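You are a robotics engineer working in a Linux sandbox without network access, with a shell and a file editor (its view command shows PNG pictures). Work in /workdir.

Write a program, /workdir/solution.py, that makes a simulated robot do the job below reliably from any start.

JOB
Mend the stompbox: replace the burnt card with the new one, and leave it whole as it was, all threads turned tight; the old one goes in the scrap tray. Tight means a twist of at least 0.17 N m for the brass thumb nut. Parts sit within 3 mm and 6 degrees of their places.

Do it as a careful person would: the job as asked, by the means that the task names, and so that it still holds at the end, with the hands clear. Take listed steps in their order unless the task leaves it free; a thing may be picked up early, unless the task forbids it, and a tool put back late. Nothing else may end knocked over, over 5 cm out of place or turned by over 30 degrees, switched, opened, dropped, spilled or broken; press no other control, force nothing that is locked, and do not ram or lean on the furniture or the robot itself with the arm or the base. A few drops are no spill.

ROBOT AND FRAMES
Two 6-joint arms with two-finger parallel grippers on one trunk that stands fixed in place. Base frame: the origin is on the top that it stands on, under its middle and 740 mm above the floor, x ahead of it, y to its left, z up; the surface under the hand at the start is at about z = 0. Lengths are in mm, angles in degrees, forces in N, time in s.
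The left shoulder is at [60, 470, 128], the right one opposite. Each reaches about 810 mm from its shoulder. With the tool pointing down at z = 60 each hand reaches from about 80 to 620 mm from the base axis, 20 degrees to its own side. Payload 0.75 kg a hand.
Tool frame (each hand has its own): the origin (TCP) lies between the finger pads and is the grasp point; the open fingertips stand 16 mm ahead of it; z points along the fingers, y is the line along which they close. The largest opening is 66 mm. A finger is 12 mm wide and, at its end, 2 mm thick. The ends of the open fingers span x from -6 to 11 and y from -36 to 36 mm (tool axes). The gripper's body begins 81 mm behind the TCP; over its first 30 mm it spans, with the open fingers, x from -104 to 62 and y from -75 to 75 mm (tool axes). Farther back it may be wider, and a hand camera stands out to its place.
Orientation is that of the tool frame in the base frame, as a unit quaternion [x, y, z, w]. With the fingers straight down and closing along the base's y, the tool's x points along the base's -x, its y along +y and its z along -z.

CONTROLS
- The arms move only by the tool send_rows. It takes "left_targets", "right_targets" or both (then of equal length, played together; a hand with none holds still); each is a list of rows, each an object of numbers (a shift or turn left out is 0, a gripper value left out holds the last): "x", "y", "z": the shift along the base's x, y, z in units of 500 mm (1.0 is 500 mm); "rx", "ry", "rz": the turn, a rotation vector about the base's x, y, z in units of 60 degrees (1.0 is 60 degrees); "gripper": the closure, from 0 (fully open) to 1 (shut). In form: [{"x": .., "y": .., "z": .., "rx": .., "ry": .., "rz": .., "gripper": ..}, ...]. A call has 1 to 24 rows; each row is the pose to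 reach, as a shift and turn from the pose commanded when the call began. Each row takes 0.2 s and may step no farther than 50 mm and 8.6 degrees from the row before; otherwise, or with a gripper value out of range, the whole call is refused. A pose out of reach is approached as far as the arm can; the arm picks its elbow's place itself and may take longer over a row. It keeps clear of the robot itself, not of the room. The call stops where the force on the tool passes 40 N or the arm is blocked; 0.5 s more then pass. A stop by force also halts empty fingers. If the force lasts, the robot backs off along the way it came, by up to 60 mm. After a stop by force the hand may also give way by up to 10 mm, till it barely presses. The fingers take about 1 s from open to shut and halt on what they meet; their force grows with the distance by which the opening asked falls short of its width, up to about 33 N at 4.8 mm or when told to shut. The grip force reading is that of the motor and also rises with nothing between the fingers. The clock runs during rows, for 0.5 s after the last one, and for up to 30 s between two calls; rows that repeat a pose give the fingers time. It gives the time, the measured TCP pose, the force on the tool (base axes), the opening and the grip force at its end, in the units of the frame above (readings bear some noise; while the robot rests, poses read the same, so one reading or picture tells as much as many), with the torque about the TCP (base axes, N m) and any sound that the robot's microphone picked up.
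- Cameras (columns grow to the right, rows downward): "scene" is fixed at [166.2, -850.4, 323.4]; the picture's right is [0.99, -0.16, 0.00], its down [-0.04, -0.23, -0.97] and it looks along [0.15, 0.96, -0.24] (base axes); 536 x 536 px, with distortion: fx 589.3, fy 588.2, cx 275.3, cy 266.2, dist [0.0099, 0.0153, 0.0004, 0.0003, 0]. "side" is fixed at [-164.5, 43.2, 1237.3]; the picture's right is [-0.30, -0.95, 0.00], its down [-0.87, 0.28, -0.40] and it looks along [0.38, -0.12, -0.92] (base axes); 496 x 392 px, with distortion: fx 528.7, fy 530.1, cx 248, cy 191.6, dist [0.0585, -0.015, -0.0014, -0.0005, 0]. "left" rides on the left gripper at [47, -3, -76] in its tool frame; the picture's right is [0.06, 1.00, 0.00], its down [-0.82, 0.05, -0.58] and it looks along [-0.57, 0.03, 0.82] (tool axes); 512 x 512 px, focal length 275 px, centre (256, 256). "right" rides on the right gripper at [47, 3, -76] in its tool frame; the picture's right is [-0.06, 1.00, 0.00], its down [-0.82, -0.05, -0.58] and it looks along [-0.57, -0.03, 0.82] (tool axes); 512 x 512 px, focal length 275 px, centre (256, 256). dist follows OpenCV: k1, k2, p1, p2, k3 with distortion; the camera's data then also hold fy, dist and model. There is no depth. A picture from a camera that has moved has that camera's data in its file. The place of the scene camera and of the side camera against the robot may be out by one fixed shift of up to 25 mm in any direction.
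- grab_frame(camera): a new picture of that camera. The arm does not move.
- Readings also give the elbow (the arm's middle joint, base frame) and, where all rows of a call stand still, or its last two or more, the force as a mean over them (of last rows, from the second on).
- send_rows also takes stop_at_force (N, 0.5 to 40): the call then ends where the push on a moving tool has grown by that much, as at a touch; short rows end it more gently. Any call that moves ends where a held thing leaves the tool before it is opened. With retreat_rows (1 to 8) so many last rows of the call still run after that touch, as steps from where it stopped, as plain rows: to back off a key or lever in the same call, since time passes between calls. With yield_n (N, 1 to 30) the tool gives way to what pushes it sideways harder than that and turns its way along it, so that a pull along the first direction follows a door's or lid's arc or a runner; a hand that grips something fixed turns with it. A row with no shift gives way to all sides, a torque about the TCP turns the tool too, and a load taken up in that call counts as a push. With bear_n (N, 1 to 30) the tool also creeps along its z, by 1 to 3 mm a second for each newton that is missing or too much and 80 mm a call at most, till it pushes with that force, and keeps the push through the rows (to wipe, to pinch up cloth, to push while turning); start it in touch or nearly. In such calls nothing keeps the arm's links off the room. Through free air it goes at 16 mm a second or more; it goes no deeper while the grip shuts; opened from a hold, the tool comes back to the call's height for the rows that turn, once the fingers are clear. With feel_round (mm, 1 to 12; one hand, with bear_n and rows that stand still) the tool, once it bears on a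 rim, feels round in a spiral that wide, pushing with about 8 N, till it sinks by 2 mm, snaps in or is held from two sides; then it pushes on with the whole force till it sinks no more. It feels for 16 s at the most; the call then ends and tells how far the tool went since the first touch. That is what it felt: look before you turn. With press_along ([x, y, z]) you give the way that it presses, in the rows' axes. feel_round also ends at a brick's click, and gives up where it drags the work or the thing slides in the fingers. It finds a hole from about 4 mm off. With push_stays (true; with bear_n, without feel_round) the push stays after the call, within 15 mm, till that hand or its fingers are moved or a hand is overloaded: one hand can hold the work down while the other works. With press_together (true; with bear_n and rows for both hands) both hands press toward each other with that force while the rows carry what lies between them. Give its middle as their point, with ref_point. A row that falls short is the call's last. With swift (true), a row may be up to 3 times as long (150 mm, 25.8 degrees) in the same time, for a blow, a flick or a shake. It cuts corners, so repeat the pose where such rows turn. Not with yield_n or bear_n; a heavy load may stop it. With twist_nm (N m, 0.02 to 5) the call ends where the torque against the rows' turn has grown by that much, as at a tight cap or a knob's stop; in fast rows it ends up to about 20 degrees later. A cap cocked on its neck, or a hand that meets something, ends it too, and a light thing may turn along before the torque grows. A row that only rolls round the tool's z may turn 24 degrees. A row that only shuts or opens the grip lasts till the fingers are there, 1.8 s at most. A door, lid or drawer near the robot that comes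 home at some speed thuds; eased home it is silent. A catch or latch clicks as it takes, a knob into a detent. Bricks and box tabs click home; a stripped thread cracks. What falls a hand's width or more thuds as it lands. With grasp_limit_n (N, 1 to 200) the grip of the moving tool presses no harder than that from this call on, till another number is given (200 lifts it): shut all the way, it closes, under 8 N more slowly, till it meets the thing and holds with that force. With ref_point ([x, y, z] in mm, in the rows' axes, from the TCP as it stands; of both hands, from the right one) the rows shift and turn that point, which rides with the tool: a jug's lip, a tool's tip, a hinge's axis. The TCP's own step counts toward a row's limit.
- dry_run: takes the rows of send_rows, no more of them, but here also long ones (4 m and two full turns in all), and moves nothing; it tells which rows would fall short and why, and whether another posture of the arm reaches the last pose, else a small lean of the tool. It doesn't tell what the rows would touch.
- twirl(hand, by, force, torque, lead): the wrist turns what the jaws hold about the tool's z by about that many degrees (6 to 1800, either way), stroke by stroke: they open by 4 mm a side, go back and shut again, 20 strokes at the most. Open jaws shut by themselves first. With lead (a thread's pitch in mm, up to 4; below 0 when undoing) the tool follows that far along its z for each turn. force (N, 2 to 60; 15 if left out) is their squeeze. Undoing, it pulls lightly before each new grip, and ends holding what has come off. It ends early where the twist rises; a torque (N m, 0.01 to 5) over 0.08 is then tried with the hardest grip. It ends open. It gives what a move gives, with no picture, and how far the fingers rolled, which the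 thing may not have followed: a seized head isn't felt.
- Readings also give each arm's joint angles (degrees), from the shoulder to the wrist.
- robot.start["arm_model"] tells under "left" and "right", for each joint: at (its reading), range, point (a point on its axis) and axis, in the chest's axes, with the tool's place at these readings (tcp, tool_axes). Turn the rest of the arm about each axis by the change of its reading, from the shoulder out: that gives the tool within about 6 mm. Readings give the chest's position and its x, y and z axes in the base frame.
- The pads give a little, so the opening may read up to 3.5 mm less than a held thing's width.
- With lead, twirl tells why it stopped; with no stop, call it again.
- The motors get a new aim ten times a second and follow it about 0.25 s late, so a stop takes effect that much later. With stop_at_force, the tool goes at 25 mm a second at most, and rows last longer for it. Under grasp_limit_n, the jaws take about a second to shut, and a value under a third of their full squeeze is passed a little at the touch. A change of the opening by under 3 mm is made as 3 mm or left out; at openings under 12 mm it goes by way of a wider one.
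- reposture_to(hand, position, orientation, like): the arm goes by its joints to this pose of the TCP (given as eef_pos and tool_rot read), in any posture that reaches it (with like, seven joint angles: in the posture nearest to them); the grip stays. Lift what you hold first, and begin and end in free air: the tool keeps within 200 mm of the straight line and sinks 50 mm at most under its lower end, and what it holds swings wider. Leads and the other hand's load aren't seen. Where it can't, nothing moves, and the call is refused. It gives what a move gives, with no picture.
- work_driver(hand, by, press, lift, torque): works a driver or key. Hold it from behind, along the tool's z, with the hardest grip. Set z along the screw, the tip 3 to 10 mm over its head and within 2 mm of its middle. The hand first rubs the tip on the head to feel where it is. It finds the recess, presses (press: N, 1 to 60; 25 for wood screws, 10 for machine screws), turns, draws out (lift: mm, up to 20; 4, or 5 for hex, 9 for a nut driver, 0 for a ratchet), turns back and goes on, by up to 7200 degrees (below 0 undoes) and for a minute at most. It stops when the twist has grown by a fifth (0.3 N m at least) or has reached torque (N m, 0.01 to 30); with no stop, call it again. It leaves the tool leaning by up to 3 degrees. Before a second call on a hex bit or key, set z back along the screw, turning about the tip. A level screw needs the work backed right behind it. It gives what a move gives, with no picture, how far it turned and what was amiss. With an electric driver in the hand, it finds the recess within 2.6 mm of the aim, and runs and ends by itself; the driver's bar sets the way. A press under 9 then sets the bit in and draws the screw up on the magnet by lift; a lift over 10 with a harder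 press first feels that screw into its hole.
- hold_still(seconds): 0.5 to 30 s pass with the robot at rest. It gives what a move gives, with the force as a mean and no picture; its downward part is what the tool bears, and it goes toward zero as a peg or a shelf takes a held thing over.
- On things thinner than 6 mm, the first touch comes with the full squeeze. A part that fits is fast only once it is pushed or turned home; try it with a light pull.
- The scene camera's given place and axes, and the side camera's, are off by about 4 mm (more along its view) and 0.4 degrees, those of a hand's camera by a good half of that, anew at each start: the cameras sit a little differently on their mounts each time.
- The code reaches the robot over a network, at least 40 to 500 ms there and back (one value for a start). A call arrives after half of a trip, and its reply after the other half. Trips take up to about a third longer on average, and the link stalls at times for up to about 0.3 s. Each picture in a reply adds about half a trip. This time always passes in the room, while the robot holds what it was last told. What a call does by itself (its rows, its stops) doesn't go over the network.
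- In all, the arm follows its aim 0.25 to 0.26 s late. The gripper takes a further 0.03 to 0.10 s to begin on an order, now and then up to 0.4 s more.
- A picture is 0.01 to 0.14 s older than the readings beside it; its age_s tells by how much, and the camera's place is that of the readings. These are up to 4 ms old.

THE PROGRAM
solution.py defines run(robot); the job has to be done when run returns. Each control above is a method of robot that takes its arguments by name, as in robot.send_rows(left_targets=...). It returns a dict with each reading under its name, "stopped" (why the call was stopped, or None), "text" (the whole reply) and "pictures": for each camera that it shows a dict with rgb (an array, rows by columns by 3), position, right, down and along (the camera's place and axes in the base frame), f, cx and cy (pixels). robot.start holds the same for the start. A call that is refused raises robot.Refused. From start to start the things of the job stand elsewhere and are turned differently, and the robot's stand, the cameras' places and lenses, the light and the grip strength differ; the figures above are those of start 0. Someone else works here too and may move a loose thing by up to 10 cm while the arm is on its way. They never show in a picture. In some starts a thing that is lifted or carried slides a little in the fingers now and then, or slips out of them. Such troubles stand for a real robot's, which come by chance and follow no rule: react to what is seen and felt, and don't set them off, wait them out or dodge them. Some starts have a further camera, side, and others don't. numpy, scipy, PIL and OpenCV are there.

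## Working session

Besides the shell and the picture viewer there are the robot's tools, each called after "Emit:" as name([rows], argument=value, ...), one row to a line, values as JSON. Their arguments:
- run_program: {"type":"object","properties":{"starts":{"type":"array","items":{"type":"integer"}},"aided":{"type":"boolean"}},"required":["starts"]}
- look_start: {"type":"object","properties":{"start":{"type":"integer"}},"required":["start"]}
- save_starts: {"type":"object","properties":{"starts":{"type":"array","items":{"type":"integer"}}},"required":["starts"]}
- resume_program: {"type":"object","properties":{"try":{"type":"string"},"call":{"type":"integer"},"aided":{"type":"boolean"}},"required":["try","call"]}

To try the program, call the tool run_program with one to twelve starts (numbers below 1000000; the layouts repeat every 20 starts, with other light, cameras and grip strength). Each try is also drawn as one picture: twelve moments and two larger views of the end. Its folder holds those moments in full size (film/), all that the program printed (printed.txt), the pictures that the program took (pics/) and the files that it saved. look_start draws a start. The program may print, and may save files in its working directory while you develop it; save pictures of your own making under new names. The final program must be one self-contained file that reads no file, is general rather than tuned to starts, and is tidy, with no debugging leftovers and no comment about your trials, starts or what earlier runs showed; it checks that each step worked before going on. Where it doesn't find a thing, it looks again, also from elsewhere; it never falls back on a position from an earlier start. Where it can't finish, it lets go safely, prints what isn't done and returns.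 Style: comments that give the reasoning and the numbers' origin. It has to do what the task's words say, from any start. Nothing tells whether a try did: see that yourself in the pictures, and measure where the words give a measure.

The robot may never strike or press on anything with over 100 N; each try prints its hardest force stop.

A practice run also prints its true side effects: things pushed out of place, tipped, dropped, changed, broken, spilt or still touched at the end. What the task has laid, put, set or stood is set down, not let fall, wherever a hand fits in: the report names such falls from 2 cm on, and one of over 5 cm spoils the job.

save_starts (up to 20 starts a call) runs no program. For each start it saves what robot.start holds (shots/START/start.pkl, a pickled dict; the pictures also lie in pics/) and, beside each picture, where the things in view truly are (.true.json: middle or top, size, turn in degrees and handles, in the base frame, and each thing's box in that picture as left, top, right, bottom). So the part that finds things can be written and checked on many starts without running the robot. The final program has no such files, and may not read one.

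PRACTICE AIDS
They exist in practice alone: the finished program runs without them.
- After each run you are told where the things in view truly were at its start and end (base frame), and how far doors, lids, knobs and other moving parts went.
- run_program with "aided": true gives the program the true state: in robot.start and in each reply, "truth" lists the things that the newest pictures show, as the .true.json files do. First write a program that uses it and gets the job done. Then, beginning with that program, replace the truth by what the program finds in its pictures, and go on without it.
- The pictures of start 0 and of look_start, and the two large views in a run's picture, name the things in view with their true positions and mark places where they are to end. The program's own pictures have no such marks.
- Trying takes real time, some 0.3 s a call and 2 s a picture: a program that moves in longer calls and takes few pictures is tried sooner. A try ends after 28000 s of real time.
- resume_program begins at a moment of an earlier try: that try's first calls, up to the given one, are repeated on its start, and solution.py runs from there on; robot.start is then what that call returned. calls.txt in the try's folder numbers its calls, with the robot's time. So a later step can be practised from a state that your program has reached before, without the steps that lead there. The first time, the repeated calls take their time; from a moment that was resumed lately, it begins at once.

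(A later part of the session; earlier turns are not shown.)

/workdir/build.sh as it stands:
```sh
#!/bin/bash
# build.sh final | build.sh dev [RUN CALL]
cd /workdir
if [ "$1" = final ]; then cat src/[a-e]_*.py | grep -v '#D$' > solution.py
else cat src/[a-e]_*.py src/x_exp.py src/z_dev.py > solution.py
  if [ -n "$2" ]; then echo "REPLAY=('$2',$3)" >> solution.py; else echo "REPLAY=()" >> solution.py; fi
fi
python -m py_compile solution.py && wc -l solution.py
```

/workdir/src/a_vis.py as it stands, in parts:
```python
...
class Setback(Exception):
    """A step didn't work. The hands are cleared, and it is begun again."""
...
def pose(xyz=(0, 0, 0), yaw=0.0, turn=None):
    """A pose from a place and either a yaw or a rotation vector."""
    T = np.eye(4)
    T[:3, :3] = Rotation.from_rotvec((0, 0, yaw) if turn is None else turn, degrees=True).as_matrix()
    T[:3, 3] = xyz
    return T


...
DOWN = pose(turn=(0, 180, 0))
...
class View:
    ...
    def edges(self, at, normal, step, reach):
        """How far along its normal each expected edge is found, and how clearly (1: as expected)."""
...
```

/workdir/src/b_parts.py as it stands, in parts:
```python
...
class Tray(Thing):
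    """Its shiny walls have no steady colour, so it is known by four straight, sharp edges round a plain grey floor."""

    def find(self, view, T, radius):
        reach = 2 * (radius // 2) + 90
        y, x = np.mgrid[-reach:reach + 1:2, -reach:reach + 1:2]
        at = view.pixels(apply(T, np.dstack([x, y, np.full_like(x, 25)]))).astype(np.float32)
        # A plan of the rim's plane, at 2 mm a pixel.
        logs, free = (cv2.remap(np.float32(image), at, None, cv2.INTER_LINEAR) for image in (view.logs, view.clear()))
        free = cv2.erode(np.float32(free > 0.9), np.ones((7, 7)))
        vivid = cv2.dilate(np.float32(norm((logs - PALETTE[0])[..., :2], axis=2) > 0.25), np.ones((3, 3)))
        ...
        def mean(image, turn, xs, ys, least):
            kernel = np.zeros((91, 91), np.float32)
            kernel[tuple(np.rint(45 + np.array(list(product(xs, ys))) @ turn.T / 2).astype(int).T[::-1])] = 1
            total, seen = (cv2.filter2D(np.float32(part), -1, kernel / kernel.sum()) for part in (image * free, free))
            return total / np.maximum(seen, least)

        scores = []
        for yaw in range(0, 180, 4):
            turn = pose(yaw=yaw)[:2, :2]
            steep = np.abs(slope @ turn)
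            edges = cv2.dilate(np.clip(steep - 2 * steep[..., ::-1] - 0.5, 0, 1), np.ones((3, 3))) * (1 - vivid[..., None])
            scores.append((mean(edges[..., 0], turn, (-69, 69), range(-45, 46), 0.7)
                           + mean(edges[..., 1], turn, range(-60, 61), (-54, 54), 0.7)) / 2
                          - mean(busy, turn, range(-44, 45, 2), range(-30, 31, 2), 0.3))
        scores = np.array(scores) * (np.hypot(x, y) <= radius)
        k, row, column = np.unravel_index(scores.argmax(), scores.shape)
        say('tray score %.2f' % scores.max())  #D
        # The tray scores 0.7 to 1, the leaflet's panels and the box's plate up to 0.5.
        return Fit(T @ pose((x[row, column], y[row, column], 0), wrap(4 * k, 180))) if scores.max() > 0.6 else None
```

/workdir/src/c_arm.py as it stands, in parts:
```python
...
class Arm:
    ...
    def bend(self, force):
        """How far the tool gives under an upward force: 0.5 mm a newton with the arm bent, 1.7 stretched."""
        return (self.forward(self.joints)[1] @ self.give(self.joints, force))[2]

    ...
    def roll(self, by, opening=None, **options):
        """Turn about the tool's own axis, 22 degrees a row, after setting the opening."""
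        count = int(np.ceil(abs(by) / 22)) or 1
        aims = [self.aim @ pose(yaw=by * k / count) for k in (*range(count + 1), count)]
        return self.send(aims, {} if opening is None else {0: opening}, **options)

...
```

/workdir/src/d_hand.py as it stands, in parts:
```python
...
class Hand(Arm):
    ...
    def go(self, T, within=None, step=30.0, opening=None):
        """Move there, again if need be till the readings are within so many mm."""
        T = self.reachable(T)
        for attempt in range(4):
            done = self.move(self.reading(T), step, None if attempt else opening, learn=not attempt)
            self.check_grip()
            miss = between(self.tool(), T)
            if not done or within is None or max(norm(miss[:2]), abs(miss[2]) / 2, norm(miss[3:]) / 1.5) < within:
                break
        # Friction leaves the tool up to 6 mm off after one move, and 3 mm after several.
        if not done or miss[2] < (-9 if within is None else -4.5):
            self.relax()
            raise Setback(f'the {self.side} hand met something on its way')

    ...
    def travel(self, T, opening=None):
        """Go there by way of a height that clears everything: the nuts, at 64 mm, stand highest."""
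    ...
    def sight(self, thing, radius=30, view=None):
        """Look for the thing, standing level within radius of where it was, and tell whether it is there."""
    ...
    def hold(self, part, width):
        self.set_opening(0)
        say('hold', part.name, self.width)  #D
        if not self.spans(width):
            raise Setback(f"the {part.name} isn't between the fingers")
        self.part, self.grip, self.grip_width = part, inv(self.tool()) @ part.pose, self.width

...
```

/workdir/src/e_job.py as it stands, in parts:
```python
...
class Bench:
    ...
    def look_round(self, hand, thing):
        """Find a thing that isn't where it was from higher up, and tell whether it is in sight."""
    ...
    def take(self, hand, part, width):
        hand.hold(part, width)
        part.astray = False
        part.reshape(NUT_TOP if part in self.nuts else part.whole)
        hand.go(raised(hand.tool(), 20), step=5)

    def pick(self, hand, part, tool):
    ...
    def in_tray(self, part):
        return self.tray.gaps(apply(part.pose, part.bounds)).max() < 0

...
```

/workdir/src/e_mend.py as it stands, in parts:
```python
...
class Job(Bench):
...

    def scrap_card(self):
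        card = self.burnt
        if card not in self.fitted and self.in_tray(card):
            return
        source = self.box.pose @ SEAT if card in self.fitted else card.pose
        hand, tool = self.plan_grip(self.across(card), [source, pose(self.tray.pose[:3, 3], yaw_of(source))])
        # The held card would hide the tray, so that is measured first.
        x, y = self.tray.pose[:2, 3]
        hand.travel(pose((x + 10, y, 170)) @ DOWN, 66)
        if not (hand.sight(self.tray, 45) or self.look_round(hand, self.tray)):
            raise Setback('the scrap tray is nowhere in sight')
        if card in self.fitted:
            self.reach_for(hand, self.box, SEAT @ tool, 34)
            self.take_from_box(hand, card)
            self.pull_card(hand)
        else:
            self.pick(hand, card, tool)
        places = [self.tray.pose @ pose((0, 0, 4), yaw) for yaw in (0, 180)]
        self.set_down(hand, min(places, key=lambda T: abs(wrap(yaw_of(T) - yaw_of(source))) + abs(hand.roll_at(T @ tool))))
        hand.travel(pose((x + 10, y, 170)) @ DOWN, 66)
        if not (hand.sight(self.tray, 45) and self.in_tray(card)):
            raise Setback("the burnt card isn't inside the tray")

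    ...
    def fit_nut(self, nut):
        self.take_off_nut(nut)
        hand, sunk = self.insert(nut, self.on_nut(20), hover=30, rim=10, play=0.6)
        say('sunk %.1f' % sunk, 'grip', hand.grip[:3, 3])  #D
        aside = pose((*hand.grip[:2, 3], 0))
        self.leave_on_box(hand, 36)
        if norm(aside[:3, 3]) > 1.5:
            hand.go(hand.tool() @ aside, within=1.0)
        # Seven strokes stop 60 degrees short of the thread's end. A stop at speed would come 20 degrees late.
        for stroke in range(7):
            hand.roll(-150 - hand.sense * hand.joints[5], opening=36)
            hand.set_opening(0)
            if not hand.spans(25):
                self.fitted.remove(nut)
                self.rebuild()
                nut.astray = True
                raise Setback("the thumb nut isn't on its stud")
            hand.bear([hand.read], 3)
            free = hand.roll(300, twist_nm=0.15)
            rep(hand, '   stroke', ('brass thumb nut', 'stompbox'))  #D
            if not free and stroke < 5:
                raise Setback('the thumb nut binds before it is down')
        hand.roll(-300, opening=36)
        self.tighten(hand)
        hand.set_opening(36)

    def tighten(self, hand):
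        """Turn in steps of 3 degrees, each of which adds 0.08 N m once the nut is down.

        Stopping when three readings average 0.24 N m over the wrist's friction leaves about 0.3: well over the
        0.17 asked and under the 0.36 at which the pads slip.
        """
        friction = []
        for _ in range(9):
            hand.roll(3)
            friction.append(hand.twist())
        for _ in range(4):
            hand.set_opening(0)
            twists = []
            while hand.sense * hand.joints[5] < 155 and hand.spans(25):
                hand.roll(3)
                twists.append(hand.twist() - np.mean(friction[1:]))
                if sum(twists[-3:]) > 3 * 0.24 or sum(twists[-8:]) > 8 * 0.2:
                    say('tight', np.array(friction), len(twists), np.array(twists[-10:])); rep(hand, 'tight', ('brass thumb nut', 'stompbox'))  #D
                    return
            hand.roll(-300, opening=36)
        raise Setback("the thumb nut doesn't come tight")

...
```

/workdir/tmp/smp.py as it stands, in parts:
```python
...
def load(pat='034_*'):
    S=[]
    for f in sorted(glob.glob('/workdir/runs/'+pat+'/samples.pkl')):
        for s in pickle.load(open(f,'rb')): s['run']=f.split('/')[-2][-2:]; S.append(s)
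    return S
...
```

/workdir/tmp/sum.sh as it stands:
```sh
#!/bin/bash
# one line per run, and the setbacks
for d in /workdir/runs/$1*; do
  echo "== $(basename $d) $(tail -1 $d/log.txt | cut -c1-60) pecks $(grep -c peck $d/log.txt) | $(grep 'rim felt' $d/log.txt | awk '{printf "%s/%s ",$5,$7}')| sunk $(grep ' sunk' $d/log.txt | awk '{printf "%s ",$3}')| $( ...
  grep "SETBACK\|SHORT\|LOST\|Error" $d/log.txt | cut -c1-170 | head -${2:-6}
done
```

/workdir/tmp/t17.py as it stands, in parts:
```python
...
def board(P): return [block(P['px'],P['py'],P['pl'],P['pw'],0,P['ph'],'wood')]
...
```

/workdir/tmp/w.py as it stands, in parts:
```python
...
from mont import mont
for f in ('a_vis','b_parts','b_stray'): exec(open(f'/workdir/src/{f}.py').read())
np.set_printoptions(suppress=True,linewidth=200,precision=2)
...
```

Emit:
run_program(starts=[40,41,42,53])

```text
start 40: the program ran to its end; ended at 1043 s after 553 calls; force stops 0; side effects: none; picture: runs/035_start40/film.png
truly, at the start (base frame, mm): stompbox middle [238.0, -70.0, 29.0], turned -42.0 degrees; stompbox cover middle [260.0, -45.0, 28.0], turned -42.0 degrees; new card middle [344.0, 157.0, 22.0], turned -94.0 degrees; brass thumb nut middle [219.0, -8.0, 55.0], turned -42.0 degrees; brass thumb nut middle [302.0, -83.0, 55.0], turned -42.0 degrees; scrap tray top [361.0, -273.0, 4.0], turned -73.0 degrees; spares board middle [332.0, 158.0, 8.0], turned -94.0 degrees; scrap tray middle [361.0, -273.0, 13.0], turned -73.0 degrees; stompbox leaflet middle [633.0, -27.0, 133.0], turned -85.0 degrees; blue synth plug middle [320.0, -506.0, 7.0], turned -90.0 degrees; blue synth plug middle [320.0, -531.0, 7.0], turned -90.0 degrees; blue synth lead middle [436.0, -518.0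, 2.0]; green synth plug middle [320.0, -552.0, 7.0], turned -90.0 degrees; green synth plug middle [320.0, -577.0, 7.0], turned -90.0 degrees; red synth plug middle [320.0, 405.0, 7.0], turned -90.0 degrees; green synth lead middle [436.0, -564.0, 2.0]
truly, at the end (base frame, mm): stompbox middle [234.0, -73.0, 29.0], turned -42.0 degrees; stompbox cover middle [256.0, -48.0, 28.0], turned -43.0 degrees; new card middle [256.0, -49.0, 22.0], turned -42.0 degrees; brass thumb nut middle [215.0, -11.0, 55.0], turned 179.0 degrees; brass thumb nut middle [298.0, -87.0, 55.0], turned 156.0 degrees; burnt card middle [365.0, -276.0, 17.0], turned -73.0 degrees; scrap tray top [361.0, -273.0, 4.0], turned -73.0 degrees; red synth plug middle [320.0, 405.0, 7.0], turned -90.0 degrees; red synth plug middle [320.0, 430.0, 7.0], turned -90.0 degrees; scrap tray middle [361.0, -273.0, 13.0], turned -73.0 degrees; spares board middle [332.0, 158.0, 8.0], turned -94.0 degrees; blue synth plug middle [320.0, -506.0, 7.0], turned -90.0 degrees; blue synth plug middle [320.0, -531.0, 7.0], turned -90.0 degrees; green synth plug middle [320.0, -552.0, 7.0], turned -90.0 degrees; red synth lead middle [436.0, 418.0, 2.0]; green synth plug middle [320.0, -577.0, 7.0], turned -90.0 degrees
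Setback: the burnt card isn't inside the tray.
The stompbox is mended.

start 41: the program ran to its end; ended at 1175 s after 600 calls; force stops 0; side effects: none; picture: runs/035_start41/film.png
truly, at the start (base frame, mm): stompbox middle [396.0, 21.0, 29.0], turned -98.0 degrees; stompbox cover middle [428.0, 16.0, 28.0], turned -98.0 degrees; new card middle [353.0, 229.0, 22.0], turned -91.0 degrees; brass thumb nut middle [436.0, 72.0, 55.0], turned -98.0 degrees; brass thumb nut middle [421.0, -39.0, 55.0], turned -98.0 degrees; scrap tray top [348.0, -203.0, 4.0], turned -80.0 degrees; spares board middle [341.0, 229.0, 8.0], turned -91.0 degrees; scrap tray middle [348.0, -203.0, 13.0], turned -80.0 degrees; red synth plug middle [320.0, 455.0, 7.0], turned -90.0 degrees; stompbox leaflet middle [616.0, 0.0, 133.0], turned -80.0 degrees; red synth lead middle [436.0, 468.0, 2.0]; red synth plug middle [320.0, 480.0, 7.0], turned -90.0 degrees; yellow synth plug middle [320.0, 502.0, 7.0], turned -90.0 degrees; yellow synth lead middle [436.0, 514.0, 2.0]; yellow synth plug middle [320.0, 526.0, 7.0], turned -90.0 degrees; purple synth plug middle [320.0, 548.0, 7.0], turned -90.0 degrees
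truly, at the end (base frame, mm): stompbox middle [395.0, 24.0, 29.0], turned -96.0 degrees; stompbox cover middle [428.0, 20.0, 28.0], turned -97.0 degrees; new card middle [428.0, 21.0, 22.0], turned -97.0 degrees; brass thumb nut middle [434.0, 76.0, 55.0], turned 124.0 degrees; brass thumb nut middle [422.0, -35.0, 55.0], turned 82.0 degrees; burnt card middle [357.0, -202.0, 17.0], turned -80.0 degrees; scrap tray top [348.0, -203.0, 4.0], turned -80.0 degrees; spares board middle [341.0, 229.0, 8.0], turned -91.0 degrees; red synth plug middle [320.0, 455.0, 7.0], turned -90.0 degrees; blue synth plug middle [320.0, -456.0, 7.0], turned -90.0 degrees; red synth plug middle [320.0, 480.0, 7.0], turned -90.0 degrees; scrap tray middle [348.0, -203.0, 13.0], turned -80.0 degrees; yellow synth plug middle [320.0, 502.0, 7.0], turned -90.0 degrees; yellow synth plug middle [320.0, 526.0, 7.0], turned -90.0 degrees; purple synth plug middle [320.0, 548.0, 7.0], turned -90.0 degrees; purple synth plug middle [320.0, 572.0, 7.0], turned -90.0 degrees
Setback: the burnt card isn't inside the tray.
Setback: the thumb nut slipped out of the fingers.
The stompbox is mended.

start 42: the program ran to its end; ended at 989 s after 526 calls; force stops 0; side effects: none; picture: runs/035_start42/film.png
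truly, at the start (base frame, mm): stompbox middle [190.0, -7.0, 29.0], turned -94.0 degrees; stompbox cover middle [223.0, -9.0, 28.0], turned -94.0 degrees; new card middle [308.0, 237.0, 22.0], turned -54.0 degrees; brass thumb nut middle [227.0, 47.0, 55.0], turned -94.0 degrees; brass thumb nut middle [219.0, -65.0, 55.0], turned -94.0 degrees; scrap tray top [313.0, -199.0, 4.0], turned -74.0 degrees; spares board middle [298.0, 230.0, 8.0], turned -54.0 degrees; scrap tray middle [313.0, -199.0, 13.0], turned -74.0 degrees; stompbox leaflet middle [591.0, -22.0, 133.0], turned -87.0 degrees; red synth plug middle [270.0, 455.0, 7.0], turned -90.0 degrees; red synth lead middle [386.0, 468.0, 2.0]; red synth plug middle [270.0, 480.0, 7.0], turned -90.0 degrees; yellow synth plug middle [270.0, 502.0, 7.0], turned -90.0 degrees; yellow synth lead middle [386.0, 514.0, 2.0]; blue synth plug middle [270.0, -456.0, 7.0], turned -90.0 degrees; blue synth lead middle [386.0, -468.0, 2.0]
truly, at the end (base frame, mm): stompbox middle [183.0, -2.0, 29.0], turned -93.0 degrees; stompbox cover middle [216.0, -5.0, 28.0], turned -93.0 degrees; new card middle [215.0, -4.0, 22.0], turned -93.0 degrees; brass thumb nut middle [218.0, 52.0, 55.0], turned 123.0 degrees; brass thumb nut middle [213.0, -60.0, 55.0], turned 116.0 degrees; burnt card middle [314.0, -202.0, 17.0], turned -72.0 degrees; scrap tray top [313.0, -198.0, 4.0], turned -74.0 degrees; spares board middle [298.0, 230.0, 8.0], turned -54.0 degrees; blue synth plug middle [270.0, -456.0, 7.0], turned -90.0 degrees; red synth plug middle [270.0, 455.0, 7.0], turned -90.0 degrees; blue synth plug middle [270.0, -481.0, 7.0], turned -90.0 degrees; red synth plug middle [270.0, 480.0, 7.0], turned -90.0 degrees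; scrap tray middle [313.0, -198.0, 13.0], turned -74.0 degrees; green synth plug middle [270.0, -502.0, 7.0], turned -90.0 degrees; yellow synth plug middle [270.0, 502.0, 7.0], turned -90.0 degrees; green synth plug middle [270.0, -527.0, 7.0], turned -90.0 degrees
Setback: the burnt card isn't inside the tray.
The stompbox is mended.

start 53: the program ran to its end; ended at 1154 s after 584 calls; force stops 0; side effects: none; picture: runs/035_start53/film.png
truly, at the start (base frame, mm): stompbox middle [359.0, 25.0, 29.0], turned -61.0 degrees; stompbox cover middle [388.0, 41.0, 28.0], turned -61.0 degrees; new card middle [306.0, 229.0, 22.0], turned -81.0 degrees; brass thumb nut middle [361.0, 90.0, 55.0], turned -61.0 degrees; brass thumb nut middle [415.0, -9.0, 55.0], turned -61.0 degrees; scrap tray top [313.0, -226.0, 4.0], turned -81.0 degrees; spares board middle [294.0, 227.0, 8.0], turned -81.0 degrees; scrap tray middle [313.0, -226.0, 13.0], turned -81.0 degrees; stompbox leaflet middle [590.0, -29.0, 133.0], turned -96.0 degrees; red synth lead middle [386.0, 468.0, 2.0]; red synth plug middle [270.0, 455.0, 7.0], turned -90.0 degrees; red synth plug middle [270.0, 480.0, 7.0], turned -90.0 degrees; yellow synth plug middle [270.0, 502.0, 7.0], turned -90.0 degrees; yellow synth lead middle [386.0, 514.0, 2.0]; blue synth plug middle [270.0, -456.0, 7.0], turned -90.0 degrees; yellow synth plug middle [270.0, 526.0, 7.0], turned -90.0 degrees
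truly, at the end (base frame, mm): stompbox middle [347.0, 21.0, 29.0], turned -63.0 degrees; stompbox cover middle [377.0, 35.0, 28.0], turned -64.0 degrees; new card middle [377.0, 36.0, 22.0], turned -64.0 degrees; brass thumb nut middle [352.0, 86.0, 55.0], turned 131.0 degrees; brass thumb nut middle [402.0, -14.0, 55.0], turned 152.0 degrees; burnt card middle [312.0, -231.0, 17.0], turned -82.0 degrees; scrap tray top [313.0, -226.0, 4.0], turned -81.0 degrees; red synth plug middle [270.0, 455.0, 7.0], turned -90.0 degrees; spares board middle [294.0, 227.0, 8.0], turned -81.0 degrees; blue synth plug middle [270.0, -456.0, 7.0], turned -90.0 degrees; scrap tray middle [313.0, -226.0, 13.0], turned -81.0 degrees; red synth plug middle [270.0, 480.0, 7.0], turned -90.0 degrees; blue synth plug middle [270.0, -481.0, 7.0], turned -90.0 degrees; yellow synth plug middle [270.0, 502.0, 7.0], turned -90.0 degrees; green synth plug middle [270.0, -502.0, 7.0], turned -90.0 degrees; yellow synth plug middle [270.0, 526.0, 7.0], turned -90.0 degrees
Setback: the right hand met something on its way.
Setback: the burnt card isn't inside the tray.
The stompbox is mended.
```

```bash
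cd /workdir; tmp/sum.sh 035; grep -A22 "slipped" runs/035_start41/log.txt | cut -c1-210; grep -B6 -A3 "met something" runs/035_start53/log.txt | cut -c1-210; grep -h "tray score" runs/035*/log.txt | awk '{printf "%s ",$4}'; cat runs/035_start40/printed.txt; ls runs/035_start40
```

```text
== 035_start40 553 ===== end cpu 23 t=1043 pecks 4 | 6.2/7 0.3/12 10.6/10 11.3/10 | sunk 5.9 11.7 4.2 4.1 | The stompbox is mended.
219 SETBACK the burnt card isn't inside the tray
== 035_start41 600 ===== end cpu 32 t=1175 pecks 4 | 7.1/7 -0.2/12 11.9/10 13.5/10 | sunk 6.4 12.2 4.2 4.1 | The stompbox is mended.
222 SETBACK the burnt card isn't inside the tray
458 SHORT stopped in row 5 (right hand): the held thing left the tool; the commanded pose is now the measured one {}
460 SETBACK the thumb nut slipped out of the fingers
== 035_start42 526 ===== end cpu 25 t=989 pecks 6 | 6.5/7 0.2/12 11.2/10 10.2/10 | sunk 6.5 11.8 4.5 4.5 | The stompbox is mended.
193 SETBACK the burnt card isn't inside the tray
== 035_start53 584 ===== end cpu 23 t=1154 pecks 6 | 6.1/7 0.5/12 8.1/10 9.9/10 | sunk 5.5 11.5 4.2 4.2 | The stompbox is mended.
75 SETBACK the right hand met something on its way
219 SETBACK the burnt card isn't inside the tray
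515 SHORT stopped in row 15 (right hand): the torque grew by the amount asked; the commanded pose is now the measured one {}
517 SHORT None {'right hand out of reach, approached as far as the arm can': 'row 15 (row 15: joint 6 at its end (1 is at the shoulder); short by 1.0 mm and 21.0 degrees)
460 SETBACK the thumb nut slipped out of the fingers
464   #61 coarse thumb nut 0.50 [288.64 -68.11  16.61] tilt 6
466   #62 NOT FOUND stompbox 30 None
466   #62 NOT FOUND spares board 30 None
468 tray score 0.35
468   #63 NOT FOUND scrap tray 30 None
468   #63 NOT FOUND burnt card 30 None
470   #64 NOT FOUND stompbox 30 None
470   #64 close thumb nut 0.49 [288.4  -65.79  11.43] tilt 10
470   stray at [288.4  -65.79   3.18] tilt 0 room 27 reach 464
470   truth  [265.04 -66.74 107.63] f [0.3, 1.7, -0.3] tq 0.07 w 66.0 0.0 q6 65.8 lag -0.26  
471   #65 r saw thumb nut 0.85 56 at [289.01 -66.14   0.5 ] 90.0 moved [-0.35 -0.61 -2.68 -0.  ] lean [3.35 1.23] spare 125
471 grip right 0.0 cost 41
473   #66 r saw stompbox 0.94 390 at [393.49  31.3    0.09] -95.5 moved [-0.15  0.64  0.02 -0.33] lean [3.35 1.23] spare 9
475   #67 r saw stompbox 0.99 350 at [392.72  31.46   0.06] -95.2 moved [ 0.09 -0.72 -0.11  0.27] lean [3.41 1.19] spare 14
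475    align [ 1.21  0.3  -0.51  0.38 -0.17 -0.18]
475    stud 1.0 20 [-0.53 -0.27]
477   #68 r saw thumb nut 0.89 50 at [289.71 -67.79  -1.52] -95.2 moved [ 1.58  0.85 -2.01  0.  ] lean [3.34 1.26] spare 104
479   #69 r saw thumb nut 0.88 74 at [287.83 -67.2   -0.01] -95.2 moved [-0.42 -1.93  1.51  0.  ] lean [3.34 1.26] spare 129
479    align [-1.15  1.08  2.    0.22 -0.02 -0.27]
482   #70 r saw thumb nut 0.87 110 at [287.43 -66.92   0.44] -95.2 moved [-0.24 -0.43  0.44  0.  ] lean [3.34 1.26] spare 134
482    align [-0.93  0.68  0.53  0.23 -0.    0.11]
485 hold thumb nut 23.5
61 grip right 0.0 cost 89
65   #9 r saw stompbox 0.94 454 at [350.03  18.39   5.5 ] -63.1 moved [ -2.28 -13.81   5.64  -7.32] lean [0. 0.] spare 10
67   #10 r saw stompbox 0.95 545 at [358.6   17.27   2.02] -63.0 moved [0.43 0.19 1.13 0.08] lean [-3.06 -1.94] spare 9
67    align [ 2.82 -1.12 -2.32 -0.04  0.21 -0.14]
70   #11 r saw stompbox 0.95 537 at [358.6   17.13   2.06] -63.0 moved [-0.04 -0.31  0.17  0.01] lean [-3.18 -2.02] spare 9
70    align [ 1.94 -0.07 -3.82  0.21  0.04 -0.11]
75 SETBACK the right hand met something on its way
76 grip right 0.0 cost 73
79   #12 r saw stompbox 0.96 548 at [358.29  17.28   2.05] -63.0 moved [-0.37 -0.43  0.09  0.08] lean [-3.26 -2.1 ] spare 9
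81   #13 r saw stompbox 0.94 532 at [358.81  17.22   1.14] -63.1 moved [ 0.14 -0.39 -0.66 -0.11] lean [-3.47 -2.38] spare 9
0.87 0.94 0.46 0.74 0.89 0.39 0.35 0.94 0.92 0.40 0.97 0.94 0.44 Setback: the burnt card isn't inside the tray.
The stompbox is mended.
calls.pkl
calls.txt
film
film.png
jl.pkl
log.pkl
log.txt
pics
printed.txt
solution.py
```

```bash
cd /workdir; python - <<'EOF'
import pickle,numpy as np
np.set_printoptions(suppress=True,linewidth=220,precision=2)
J=pickle.load(open('runs/035_start53/jl.pkl','rb'))
for k,side,q0,q1,q,lead,learnt,half,miss,learn in J:
    if 62<=k<=86: print(k,'dq',(q1-q0)[:5],'err',(q-q1)[:5],'lead',lead[1:3],'learnt',learnt[1:3],'miss',miss[:3],'q',q[1:3])
EOF
sed -n '/^81 /,/^110 /p' runs/035_start53/log.txt | cut -c1-170 | head -12
```

```text
62 dq [-0.   -2.33 -3.79 -0.13  6.11] err [ 0.07  0.05 -0.18 -0.02  0.35] lead [-1. -1.] learnt [ 0.02 -0.1 ] miss [-0.62 -0.18  0.5 ] q [25.11 79.66]
63 dq [  2.36 -56.32  44.61  -0.17  12.36] err [ 0.06 -0.02 -0.07 -0.03  0.19] lead [-1.  1.] learnt [ 0.01 -0.07] miss [-0.4  0.2  0.4] q [-31.23 124.2 ]
64 dq [  6.99  80.04 -93.11   0.04   5.01] err [-0.55  0.18  0.53  0.18 -0.51] lead [ 1. -1.] learnt [ 0.01 -0.03] miss [ 4.19 -2.79 -4.6 ] q [49.85 31.08]
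66 dq [-0.78  1.56 -1.17  2.91  5.47] err [ 0.21  0.09 -0.79 -0.04  0.64] lead [ 1. -1.] learnt [-0.11 -0.37] miss [-1.58  1.07  3.21] q [51.   30.13]
68 dq [-0.34  0.6  -0.69  0.16  0.26] err [ 0.22  0.23 -0.82  0.07  0.56] lead [ 1. -1.] learnt [-0.15 -0.16] miss [-1.79  1.62  1.92] q [51.51 29.22]
69 dq [-0.22 -0.23  0.82 -0.07 -0.56] err [ 0.13 -0.51  0.32  0.04 -0.23] lead [-1.  1.] learnt [-0.22 -0.01] miss [-1.09  0.92  3.52] q [50.76 30.35]
71 dq [-0.2   3.22 -0.83  0.12 -0.02] err [ 0.14  0.33 -0.76  0.16  0.39] lead [ 1. -1.] learnt [-0.22 -0.01] miss [-1.14  1.7   0.65] q [53.91 29.43]
72 dq [-0.14 -0.33  0.76 -0.16 -0.39] err [ 0.1  -0.54  0.61  0.04 -0.45] lead [-1.  1.] learnt [-0.3   0.11] miss [-0.84  0.8   2.25] q [53.04 30.8 ]
73 dq [-0.1   0.54 -0.61 -0.04  0.45] err [ 0.06 -0.61  0.22  0.02  0.18] lead [ 1. -1.] learnt [-0.3   0.11] miss [-1.04 -0.3   4.95] q [52.97 30.41]
74 dq [-0.06  0.61 -0.22 -0.02 -0.18] err [ 0.09 -0.62  0.25 -0.12 -0.03] lead [ 1. -1.] learnt [-0.3   0.11] miss [-0.54  0.1   4.85] q [52.96 30.44]
75 dq [ 0.  0. -0.  0.  0.] err [-0.02  0.01  0.52 -0.   -0.53] lead [ 0. -0.] learnt [-0.3   0.11] miss [ 0.4  0.1 -2.8] q [52.97 30.96]
77 dq [-0.   -0.59 -0.06  0.01  0.15] err [-0.03 -0.74  0.51  0.07 -0.48] lead [-1.   -0.48] learnt [-0.3   0.11] miss [0.4 0.4 4.8] q [51.5  32.01]
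78 dq [-0.05 -1.74 -1.87  0.04  1.63] err [ 0.07 -0.3  -0.18 -0.01  0.42] lead [-1. -1.] learnt [-0.19  0.11] miss [-1.14 -0.4   3.9 ] q [49.45 29.96]
80 dq [-0.15  2.17 -0.58  0.09 -0.22] err [ 0.13 -0.04 -0.37 -0.09  0.13] lead [ 1. -1.] learnt [-0.13  0.15] miss [-0.45  1.05  2.3 ] q [51.22 29.72]
82 dq [-0.16  2.82 -0.66 -0.06  0.23] err [ 0.07  0.09 -0.49  0.03  0.57] lead [ 1. -1.] learnt [-0.12  0.22] miss [-1.04  0.04  1.65] q [53.79 29.65]
84 dq [-0.08  0.06 -0.02 -0.22 -0.39] err [ 0.03 -0.    0.59 -0.12 -0.24] lead [ 0.54 -0.19] learnt [-0.14  0.31] miss [-0.46 -0.79 -3.04] q [53.6  30.66]
85 dq [-0.03  0.   -0.59  0.12  0.24] err [ 0.05  0.2   0.37 -0.03 -0.29] lead [ 0.03 -1.  ] learnt [-0.14  0.31] miss [-0.46  0.11 -3.94] q [53.81 30.44]
86 dq [-0.05 -0.2  -0.37  0.03  0.29] err [ 0.04 -0.23  0.27 -0.08 -0.02] lead [-1. -1.] learnt [-0.14  0.31] miss [-0.46 -0.39  0.86] q [53.38 30.35]
81   #13 r saw stompbox 0.94 532 at [358.81  17.22   1.14] -63.1 moved [ 0.14 -0.39 -0.66 -0.11] lean [-3.47 -2.38] spare 9
81    align [ 1.32 -1.23 -0.83  0.07 -0.1  -0.03]
83   #14 r saw stompbox 0.95 480 at [359.59  18.     2.31] -63.1 moved [-0.31  0.65  1.26 -0.  ] lean [-3.54 -2.57] spare 8
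83    align [ 2.06  0.15 -0.58  0.13 -0.39  0.03]
87   #15 r saw stompbox 0.95 482 at [359.35  17.71   2.32] -63.1 moved [ 0.04 -0.05 -0.02 -0.02] lean [-3.52 -2.37] spare 9
87    align [ 1.24  0.71 -1.35  0.08  0.04  0.07]
95   #16 r saw stompbox 0.90 425 at [359.37  18.02   2.5 ] -63.2 moved [-0.34  0.06  0.26 -0.09] lean [-3.59 -2.41] spare 10
95    align [ 0.31  0.02 -0.17 -0.09  0.03 -0.23]
97    stroke  [412.8 -19.7  72.3] f [0.3, -0.2, 0.7] tq 0.13 w 23.8 33.1 q6 -149.7 lag -0.30  
99    stroke  [414.  -19.2  73.1] f [0.9, 2.5, -0.1] tq 0.11 w 23.8 33.2 q6 -149.8 lag -0.53  
101    stroke  [417.2 -18.1  76.4] f [-1.4, -1.3, -0.7] tq 0.11 w 23.5 33.3 q6 -150.0 lag -0.48  
103    stroke  [416.5 -18.   79. ] f [-10.0, -11.7, 0.2] tq 0.11 w 23.5 33.0 q6 -150.2 lag -0.26  
```

```bash
cd /workdir; cat > tmp/sub.py <<'EOF'
def sub(f,a,b,n=1):
    f='/workdir/src/'+f+'.py'
    s=open(f).read(); assert s.count(a)>=1,(f,a); assert n!=1 or s.count(a)==1,('many',f,a); open(f,'w').write(s.replace(a,b))
EOF
PYTHONPATH=tmp python - <<'EOF'
from sub import sub
sub('d_hand',"""        # Friction leaves the tool up to 6 mm off after one move, and 3 mm after several.
        if not done or miss[2] < (-9 if within is None else -4.5):""","""        # Friction leaves the tool up to 6 mm off after one move; after several, 3 mm, or 5 with the arm stretched.
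        if not done or -miss[2] > (9 if within is None else 3.5 + self.bend(2.0)):""")
sub('b_parts',"""                          - mean(busy, turn, range(-44, 45, 2), range(-30, 31, 2), 0.3))""","""                          - mean(busy, turn, range(-44, 45, 2), range(-30, 31, 2), 0.3) * (radius > 50))""")
sub('b_parts','''    """Its shiny walls have no steady colour, so it is known by four straight, sharp edges round a plain grey floor."""
''','''    """Its shiny walls have no steady colour, so it is known by four straight, sharp edges.

    A wide search also asks for a plain grey floor between them.
    """
''')
sub('e_mend',"""    def scrap_card(self):
        card = self.burnt
        if card not in self.fitted and self.in_tray(card):
            return
""","""    def is_scrapped(self, hand):
        \"\"\"Measure the tray, and tell whether the burnt card is in it.\"\"\"
        hand.travel(pose((*self.tray.pose[:2, 3], 170)) @ DOWN, 66)
        if not (hand.sight(self.tray, 45) or self.look_round(hand, self.tray)):
            raise Setback('the scrap tray is nowhere in sight')
        return self.burnt not in self.fitted and self.in_tray(self.burnt)

    def scrap_card(self):
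        card = self.burnt
""")
sub('e_mend',"""        x, y = self.tray.pose[:2, 3]
        hand.travel(pose((x + 10, y, 170)) @ DOWN, 66)
        if not (hand.sight(self.tray, 45) or self.look_round(hand, self.tray)):
            raise Setback('the scrap tray is nowhere in sight')
""","""        if self.is_scrapped(hand):
            return
""")
sub('e_mend',"""        hand.travel(pose((x + 10, y, 170)) @ DOWN, 66)
        if not (hand.sight(self.tray, 45) and self.in_tray(card)):
""","""        if not self.is_scrapped(hand):
""")
sub('e_mend',"""        hand.roll(-300, opening=36)
        self.tighten(hand)""","""        self.tighten(hand)""")
sub('e_mend',"""        friction = []
        for _ in range(9):""","""        hand.roll(-150 - hand.sense * hand.joints[5], opening=36)
        friction = []
        for _ in range(9):""")
sub('e_job',"""        hand.hold(part, width)
        part.astray = False
""","""        hand.hold(part, width)
        if part.shape is not part.whole and part is self.card:
            self.board.pose = part.pose
        part.astray = False
""")
EOF
cat > src/x_exp.py <<'EOF'

def experiment(job): pass
SEED=0
def DROP(part,S):
    S.setdefault('cnt',{}); k=S['cnt'][part]=S['cnt'].get(part,0)+1
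    return k<=3 and S['rng'].random()<0.45
EOF
./build.sh dev; cat > tmp/resc.sh <<'EOF'
#!/bin/bash
for d in /workdir/runs/$1*; do
  echo "== $(basename $d) $(tail -1 $d/log.txt | cut -c1-60) | $(tail -1 $d/printed.txt | cut -c1-70)"
  grep "SETBACK\|DROPPED\|coarse\|close \|any grip\|follow\|stray at\|  truth\|Error\|SHORT\|park tilt.*left [1-9][0-9]*\.[0-9]*$" $d/log.txt | grep -v "slipped out\|left the tool" | sed 's/truth .* lag [-0-9.]* /truth /; s/thumb nut/nut/g; s/  */ /g' | cut -c1-150
done
EOF
chmod +x tmp/resc.sh
```

```text
1717 solution.py
```

Emit:
run_program(starts=[24,25,26], aided=true)

```text
start 24: the program ran to its end; ended at 911 s after 358 calls; force stops 2, the hardest at 40 N; side effects: none; picture: runs/036_start24/film.png
truly, at the start (base frame, mm): stompbox middle [163.0, 19.0, 29.0], turned -55.0 degrees; stompbox cover middle [190.0, 37.0, 28.0], turned -55.0 degrees; new card middle [300.0, 208.0, 22.0], turned -97.0 degrees; brass thumb nut middle [158.0, 83.0, 55.0], turned -55.0 degrees; brass thumb nut middle [222.0, -9.0, 55.0], turned -55.0 degrees; scrap tray top [313.0, -190.0, 4.0], turned -86.0 degrees; spares board middle [288.0, 209.0, 8.0], turned -97.0 degrees; scrap tray middle [313.0, -190.0, 13.0], turned -86.0 degrees; red synth lead middle [386.0, 468.0, 2.0]; red synth plug middle [270.0, 455.0, 7.0], turned -90.0 degrees; red synth plug middle [270.0, 480.0, 7.0], turned -90.0 degrees; yellow synth lead middle [386.0, 514.0, 2.0]; yellow synth plug middle [270.0, 502.0, 7.0], turned -90.0 degrees; stompbox leaflet middle [562.0, -13.0, 133.0], turned -78.0 degrees; yellow synth plug middle [270.0, 526.0, 7.0], turned -90.0 degrees; purple synth lead middle [386.0, 560.0, 2.0]
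truly, at the end (base frame, mm): stompbox middle [163.0, 18.0, 29.0], turned -56.0 degrees; stompbox cover middle [151.0, 222.0, 19.0], turned -165.0 degrees; new card middle [301.0, 208.0, 22.0], turned -97.0 degrees; brass thumb nut middle [131.0, 159.0, 9.0], turned 175.0 degrees; brass thumb nut middle [290.0, -58.0, 9.0], turned 175.0 degrees; burnt card middle [190.0, 37.0, 22.0], turned -56.0 degrees; scrap tray top [313.0, -190.0, 4.0], turned -86.0 degrees; blue synth plug middle [270.0, -456.0, 7.0], turned -90.0 degrees; red synth plug middle [270.0, 455.0, 7.0], turned -90.0 degrees; spares board middle [290.0, 209.0, 8.0], turned -97.0 degrees; blue synth plug middle [270.0, -481.0, 7.0], turned -90.0 degrees; red synth plug middle [270.0, 480.0, 7.0], turned -90.0 degrees; scrap tray middle [313.0, -190.0, 13.0], turned -86.0 degrees; green synth plug middle [270.0, -502.0, 7.0], turned -90.0 degrees; yellow synth plug middle [270.0, 502.0, 7.0], turned -90.0 degrees; green synth plug middle [270.0, -527.0, 7.0], turned -90.0 degrees
Setback: the cover slipped out of the fingers.
Setback: the left hand met something on its way.
Setback: the left hand met something on its way.
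Setback: the cover doesn't stand where it was set down.
Setback: the cover is nowhere in sight.
Setback: the cover is nowhere in sight.
Setback: the cover is nowhere in sight.
Setback: the left hand met something on its way.
Not done: take off the cover; put the burnt card in the tray; plug in the new card; put the cover back; tighten the first nut; tighten the second nut.

start 25: the program ran to its end; ended at 1441 s after 800 calls; force stops 0; side effects: none; picture: runs/036_start25/film.png
truly, at the start (base frame, mm): stompbox middle [205.0, 20.0, 29.0], turned -148.0 degrees; stompbox cover middle [223.0, -8.0, 28.0], turned -148.0 degrees; new card middle [355.0, 235.0, 22.0], turned -96.0 degrees; brass thumb nut middle [270.0, 22.0, 55.0], turned -148.0 degrees; brass thumb nut middle [176.0, -38.0, 55.0], turned -148.0 degrees; scrap tray top [345.0, -234.0, 4.0], turned -94.0 degrees; spares board middle [343.0, 236.0, 8.0], turned -96.0 degrees; scrap tray middle [345.0, -234.0, 13.0], turned -94.0 degrees; stompbox leaflet middle [618.0, 18.0, 133.0], turned -79.0 degrees; blue synth plug middle [320.0, -456.0, 7.0], turned -90.0 degrees; red synth plug middle [320.0, 455.0, 7.0], turned -90.0 degrees; blue synth plug middle [320.0, -481.0, 7.0], turned -90.0 degrees; blue synth lead middle [436.0, -468.0, 2.0]; green synth plug middle [320.0, -502.0, 7.0], turned -90.0 degrees; red synth plug middle [320.0, 480.0, 7.0], turned -90.0 degrees; red synth lead middle [436.0, 468.0, 2.0]
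truly, at the end (base frame, mm): stompbox middle [203.0, 34.0, 29.0], turned -145.0 degrees; stompbox cover middle [222.0, 9.0, 28.0], turned -145.0 degrees; new card middle [222.0, 8.0, 22.0], turned -145.0 degrees; brass thumb nut middle [268.0, 40.0, 55.0], turned 66.0 degrees; brass thumb nut middle [176.0, -25.0, 55.0], turned 82.0 degrees; burnt card middle [351.0, -229.0, 17.0], turned -95.0 degrees; scrap tray top [351.0, -231.0, 4.0], turned -94.0 degrees; spares board middle [343.0, 236.0, 8.0], turned -96.0 degrees; red synth plug middle [320.0, 455.0, 7.0], turned -90.0 degrees; blue synth plug middle [320.0, -456.0, 7.0], turned -90.0 degrees; scrap tray middle [351.0, -231.0, 13.0], turned -94.0 degrees; red synth plug middle [320.0, 480.0, 7.0], turned -90.0 degrees; blue synth plug middle [320.0, -481.0, 7.0], turned -90.0 degrees; yellow synth plug middle [320.0, 502.0, 7.0], turned -90.0 degrees; green synth plug middle [320.0, -502.0, 7.0], turned -90.0 degrees; yellow synth plug middle [320.0, 526.0, 7.0], turned -90.0 degrees
Setback: the thumb nut slipped out of the fingers.
Setback: the burnt card slipped out of the fingers.
Setback: the burnt card doesn't stand where it was set down.
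Setback: the burnt card slipped out of the fingers.
Setback: the new card slipped out of the fingers.
Setback: the new card slipped out of the fingers.
Setback: the new card slipped out of the fingers.
The stompbox is mended.

start 26: the program ran to its end; ended at 692 s after 294 calls; force stops 0; side effects: none; picture: runs/036_start26/film.png
truly, at the start (base frame, mm): stompbox middle [356.0, -21.0, 29.0], turned -66.0 degrees; stompbox cover middle [386.0, -8.0, 28.0], turned -66.0 degrees; new card middle [309.0, 230.0, 22.0], turned -79.0 degrees; brass thumb nut middle [363.0, 43.0, 55.0], turned -66.0 degrees; brass thumb nut middle [409.0, -59.0, 55.0], turned -66.0 degrees; scrap tray top [290.0, -231.0, 4.0], turned -121.0 degrees; spares board middle [297.0, 228.0, 8.0], turned -79.0 degrees; scrap tray middle [290.0, -231.0, 13.0], turned -121.0 degrees; stompbox leaflet middle [575.0, 3.0, 133.0], turned -92.0 degrees; blue synth plug middle [270.0, -456.0, 7.0], turned -90.0 degrees; red synth plug middle [270.0, 455.0, 7.0], turned -90.0 degrees; blue synth lead middle [386.0, -468.0, 2.0]; blue synth plug middle [270.0, -481.0, 7.0], turned -90.0 degrees; red synth lead middle [386.0, 468.0, 2.0]; red synth plug middle [270.0, 480.0, 7.0], turned -90.0 degrees; green synth plug middle [270.0, -502.0, 7.0], turned -90.0 degrees
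truly, at the end (base frame, mm): stompbox middle [351.0, -26.0, 29.0], turned -66.0 degrees; stompbox cover middle [207.0, -37.0, 19.0], turned -66.0 degrees; new card middle [417.0, 131.0, 13.0], turned -54.0 degrees; brass thumb nut middle [298.0, 84.0, 9.0], turned 174.0 degrees; brass thumb nut middle [411.0, -132.0, 9.0], turned -173.0 degrees; burnt card middle [289.0, -231.0, 17.0], turned 55.0 degrees; scrap tray top [290.0, -231.0, 4.0], turned -121.0 degrees; scrap tray middle [290.0, -231.0, 13.0], turned -121.0 degrees; red synth plug middle [270.0, 455.0, 7.0], turned -90.0 degrees; spares board middle [297.0, 228.0, 8.0], turned -79.0 degrees; blue synth plug middle [270.0, -456.0, 7.0], turned -90.0 degrees; red synth plug middle [270.0, 480.0, 7.0], turned -90.0 degrees; blue synth plug middle [270.0, -481.0, 7.0], turned -90.0 degrees; yellow synth plug middle [270.0, 502.0, 7.0], turned -90.0 degrees; green synth plug middle [270.0, -502.0, 7.0], turned -90.0 degrees; yellow synth plug middle [270.0, 526.0, 7.0], turned -90.0 degrees
Setback: the thumb nut slipped out of the fingers.
Setback: the thumb nut slipped out of the fingers.
Setback: the new card slipped out of the fingers.
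Setback: the fingers can't get at the new card.
Setback: the fingers can't get at the new card.
Setback: the fingers can't get at the new card.
Setback: the fingers can't get at the new card.
Setback: the fingers can't get at the new card.
Setback: the fingers can't get at the new card.
Setback: the fingers can't get at the new card.
Not done: plug in the new card; put the cover back; tighten the first nut; tighten the second nut.
```

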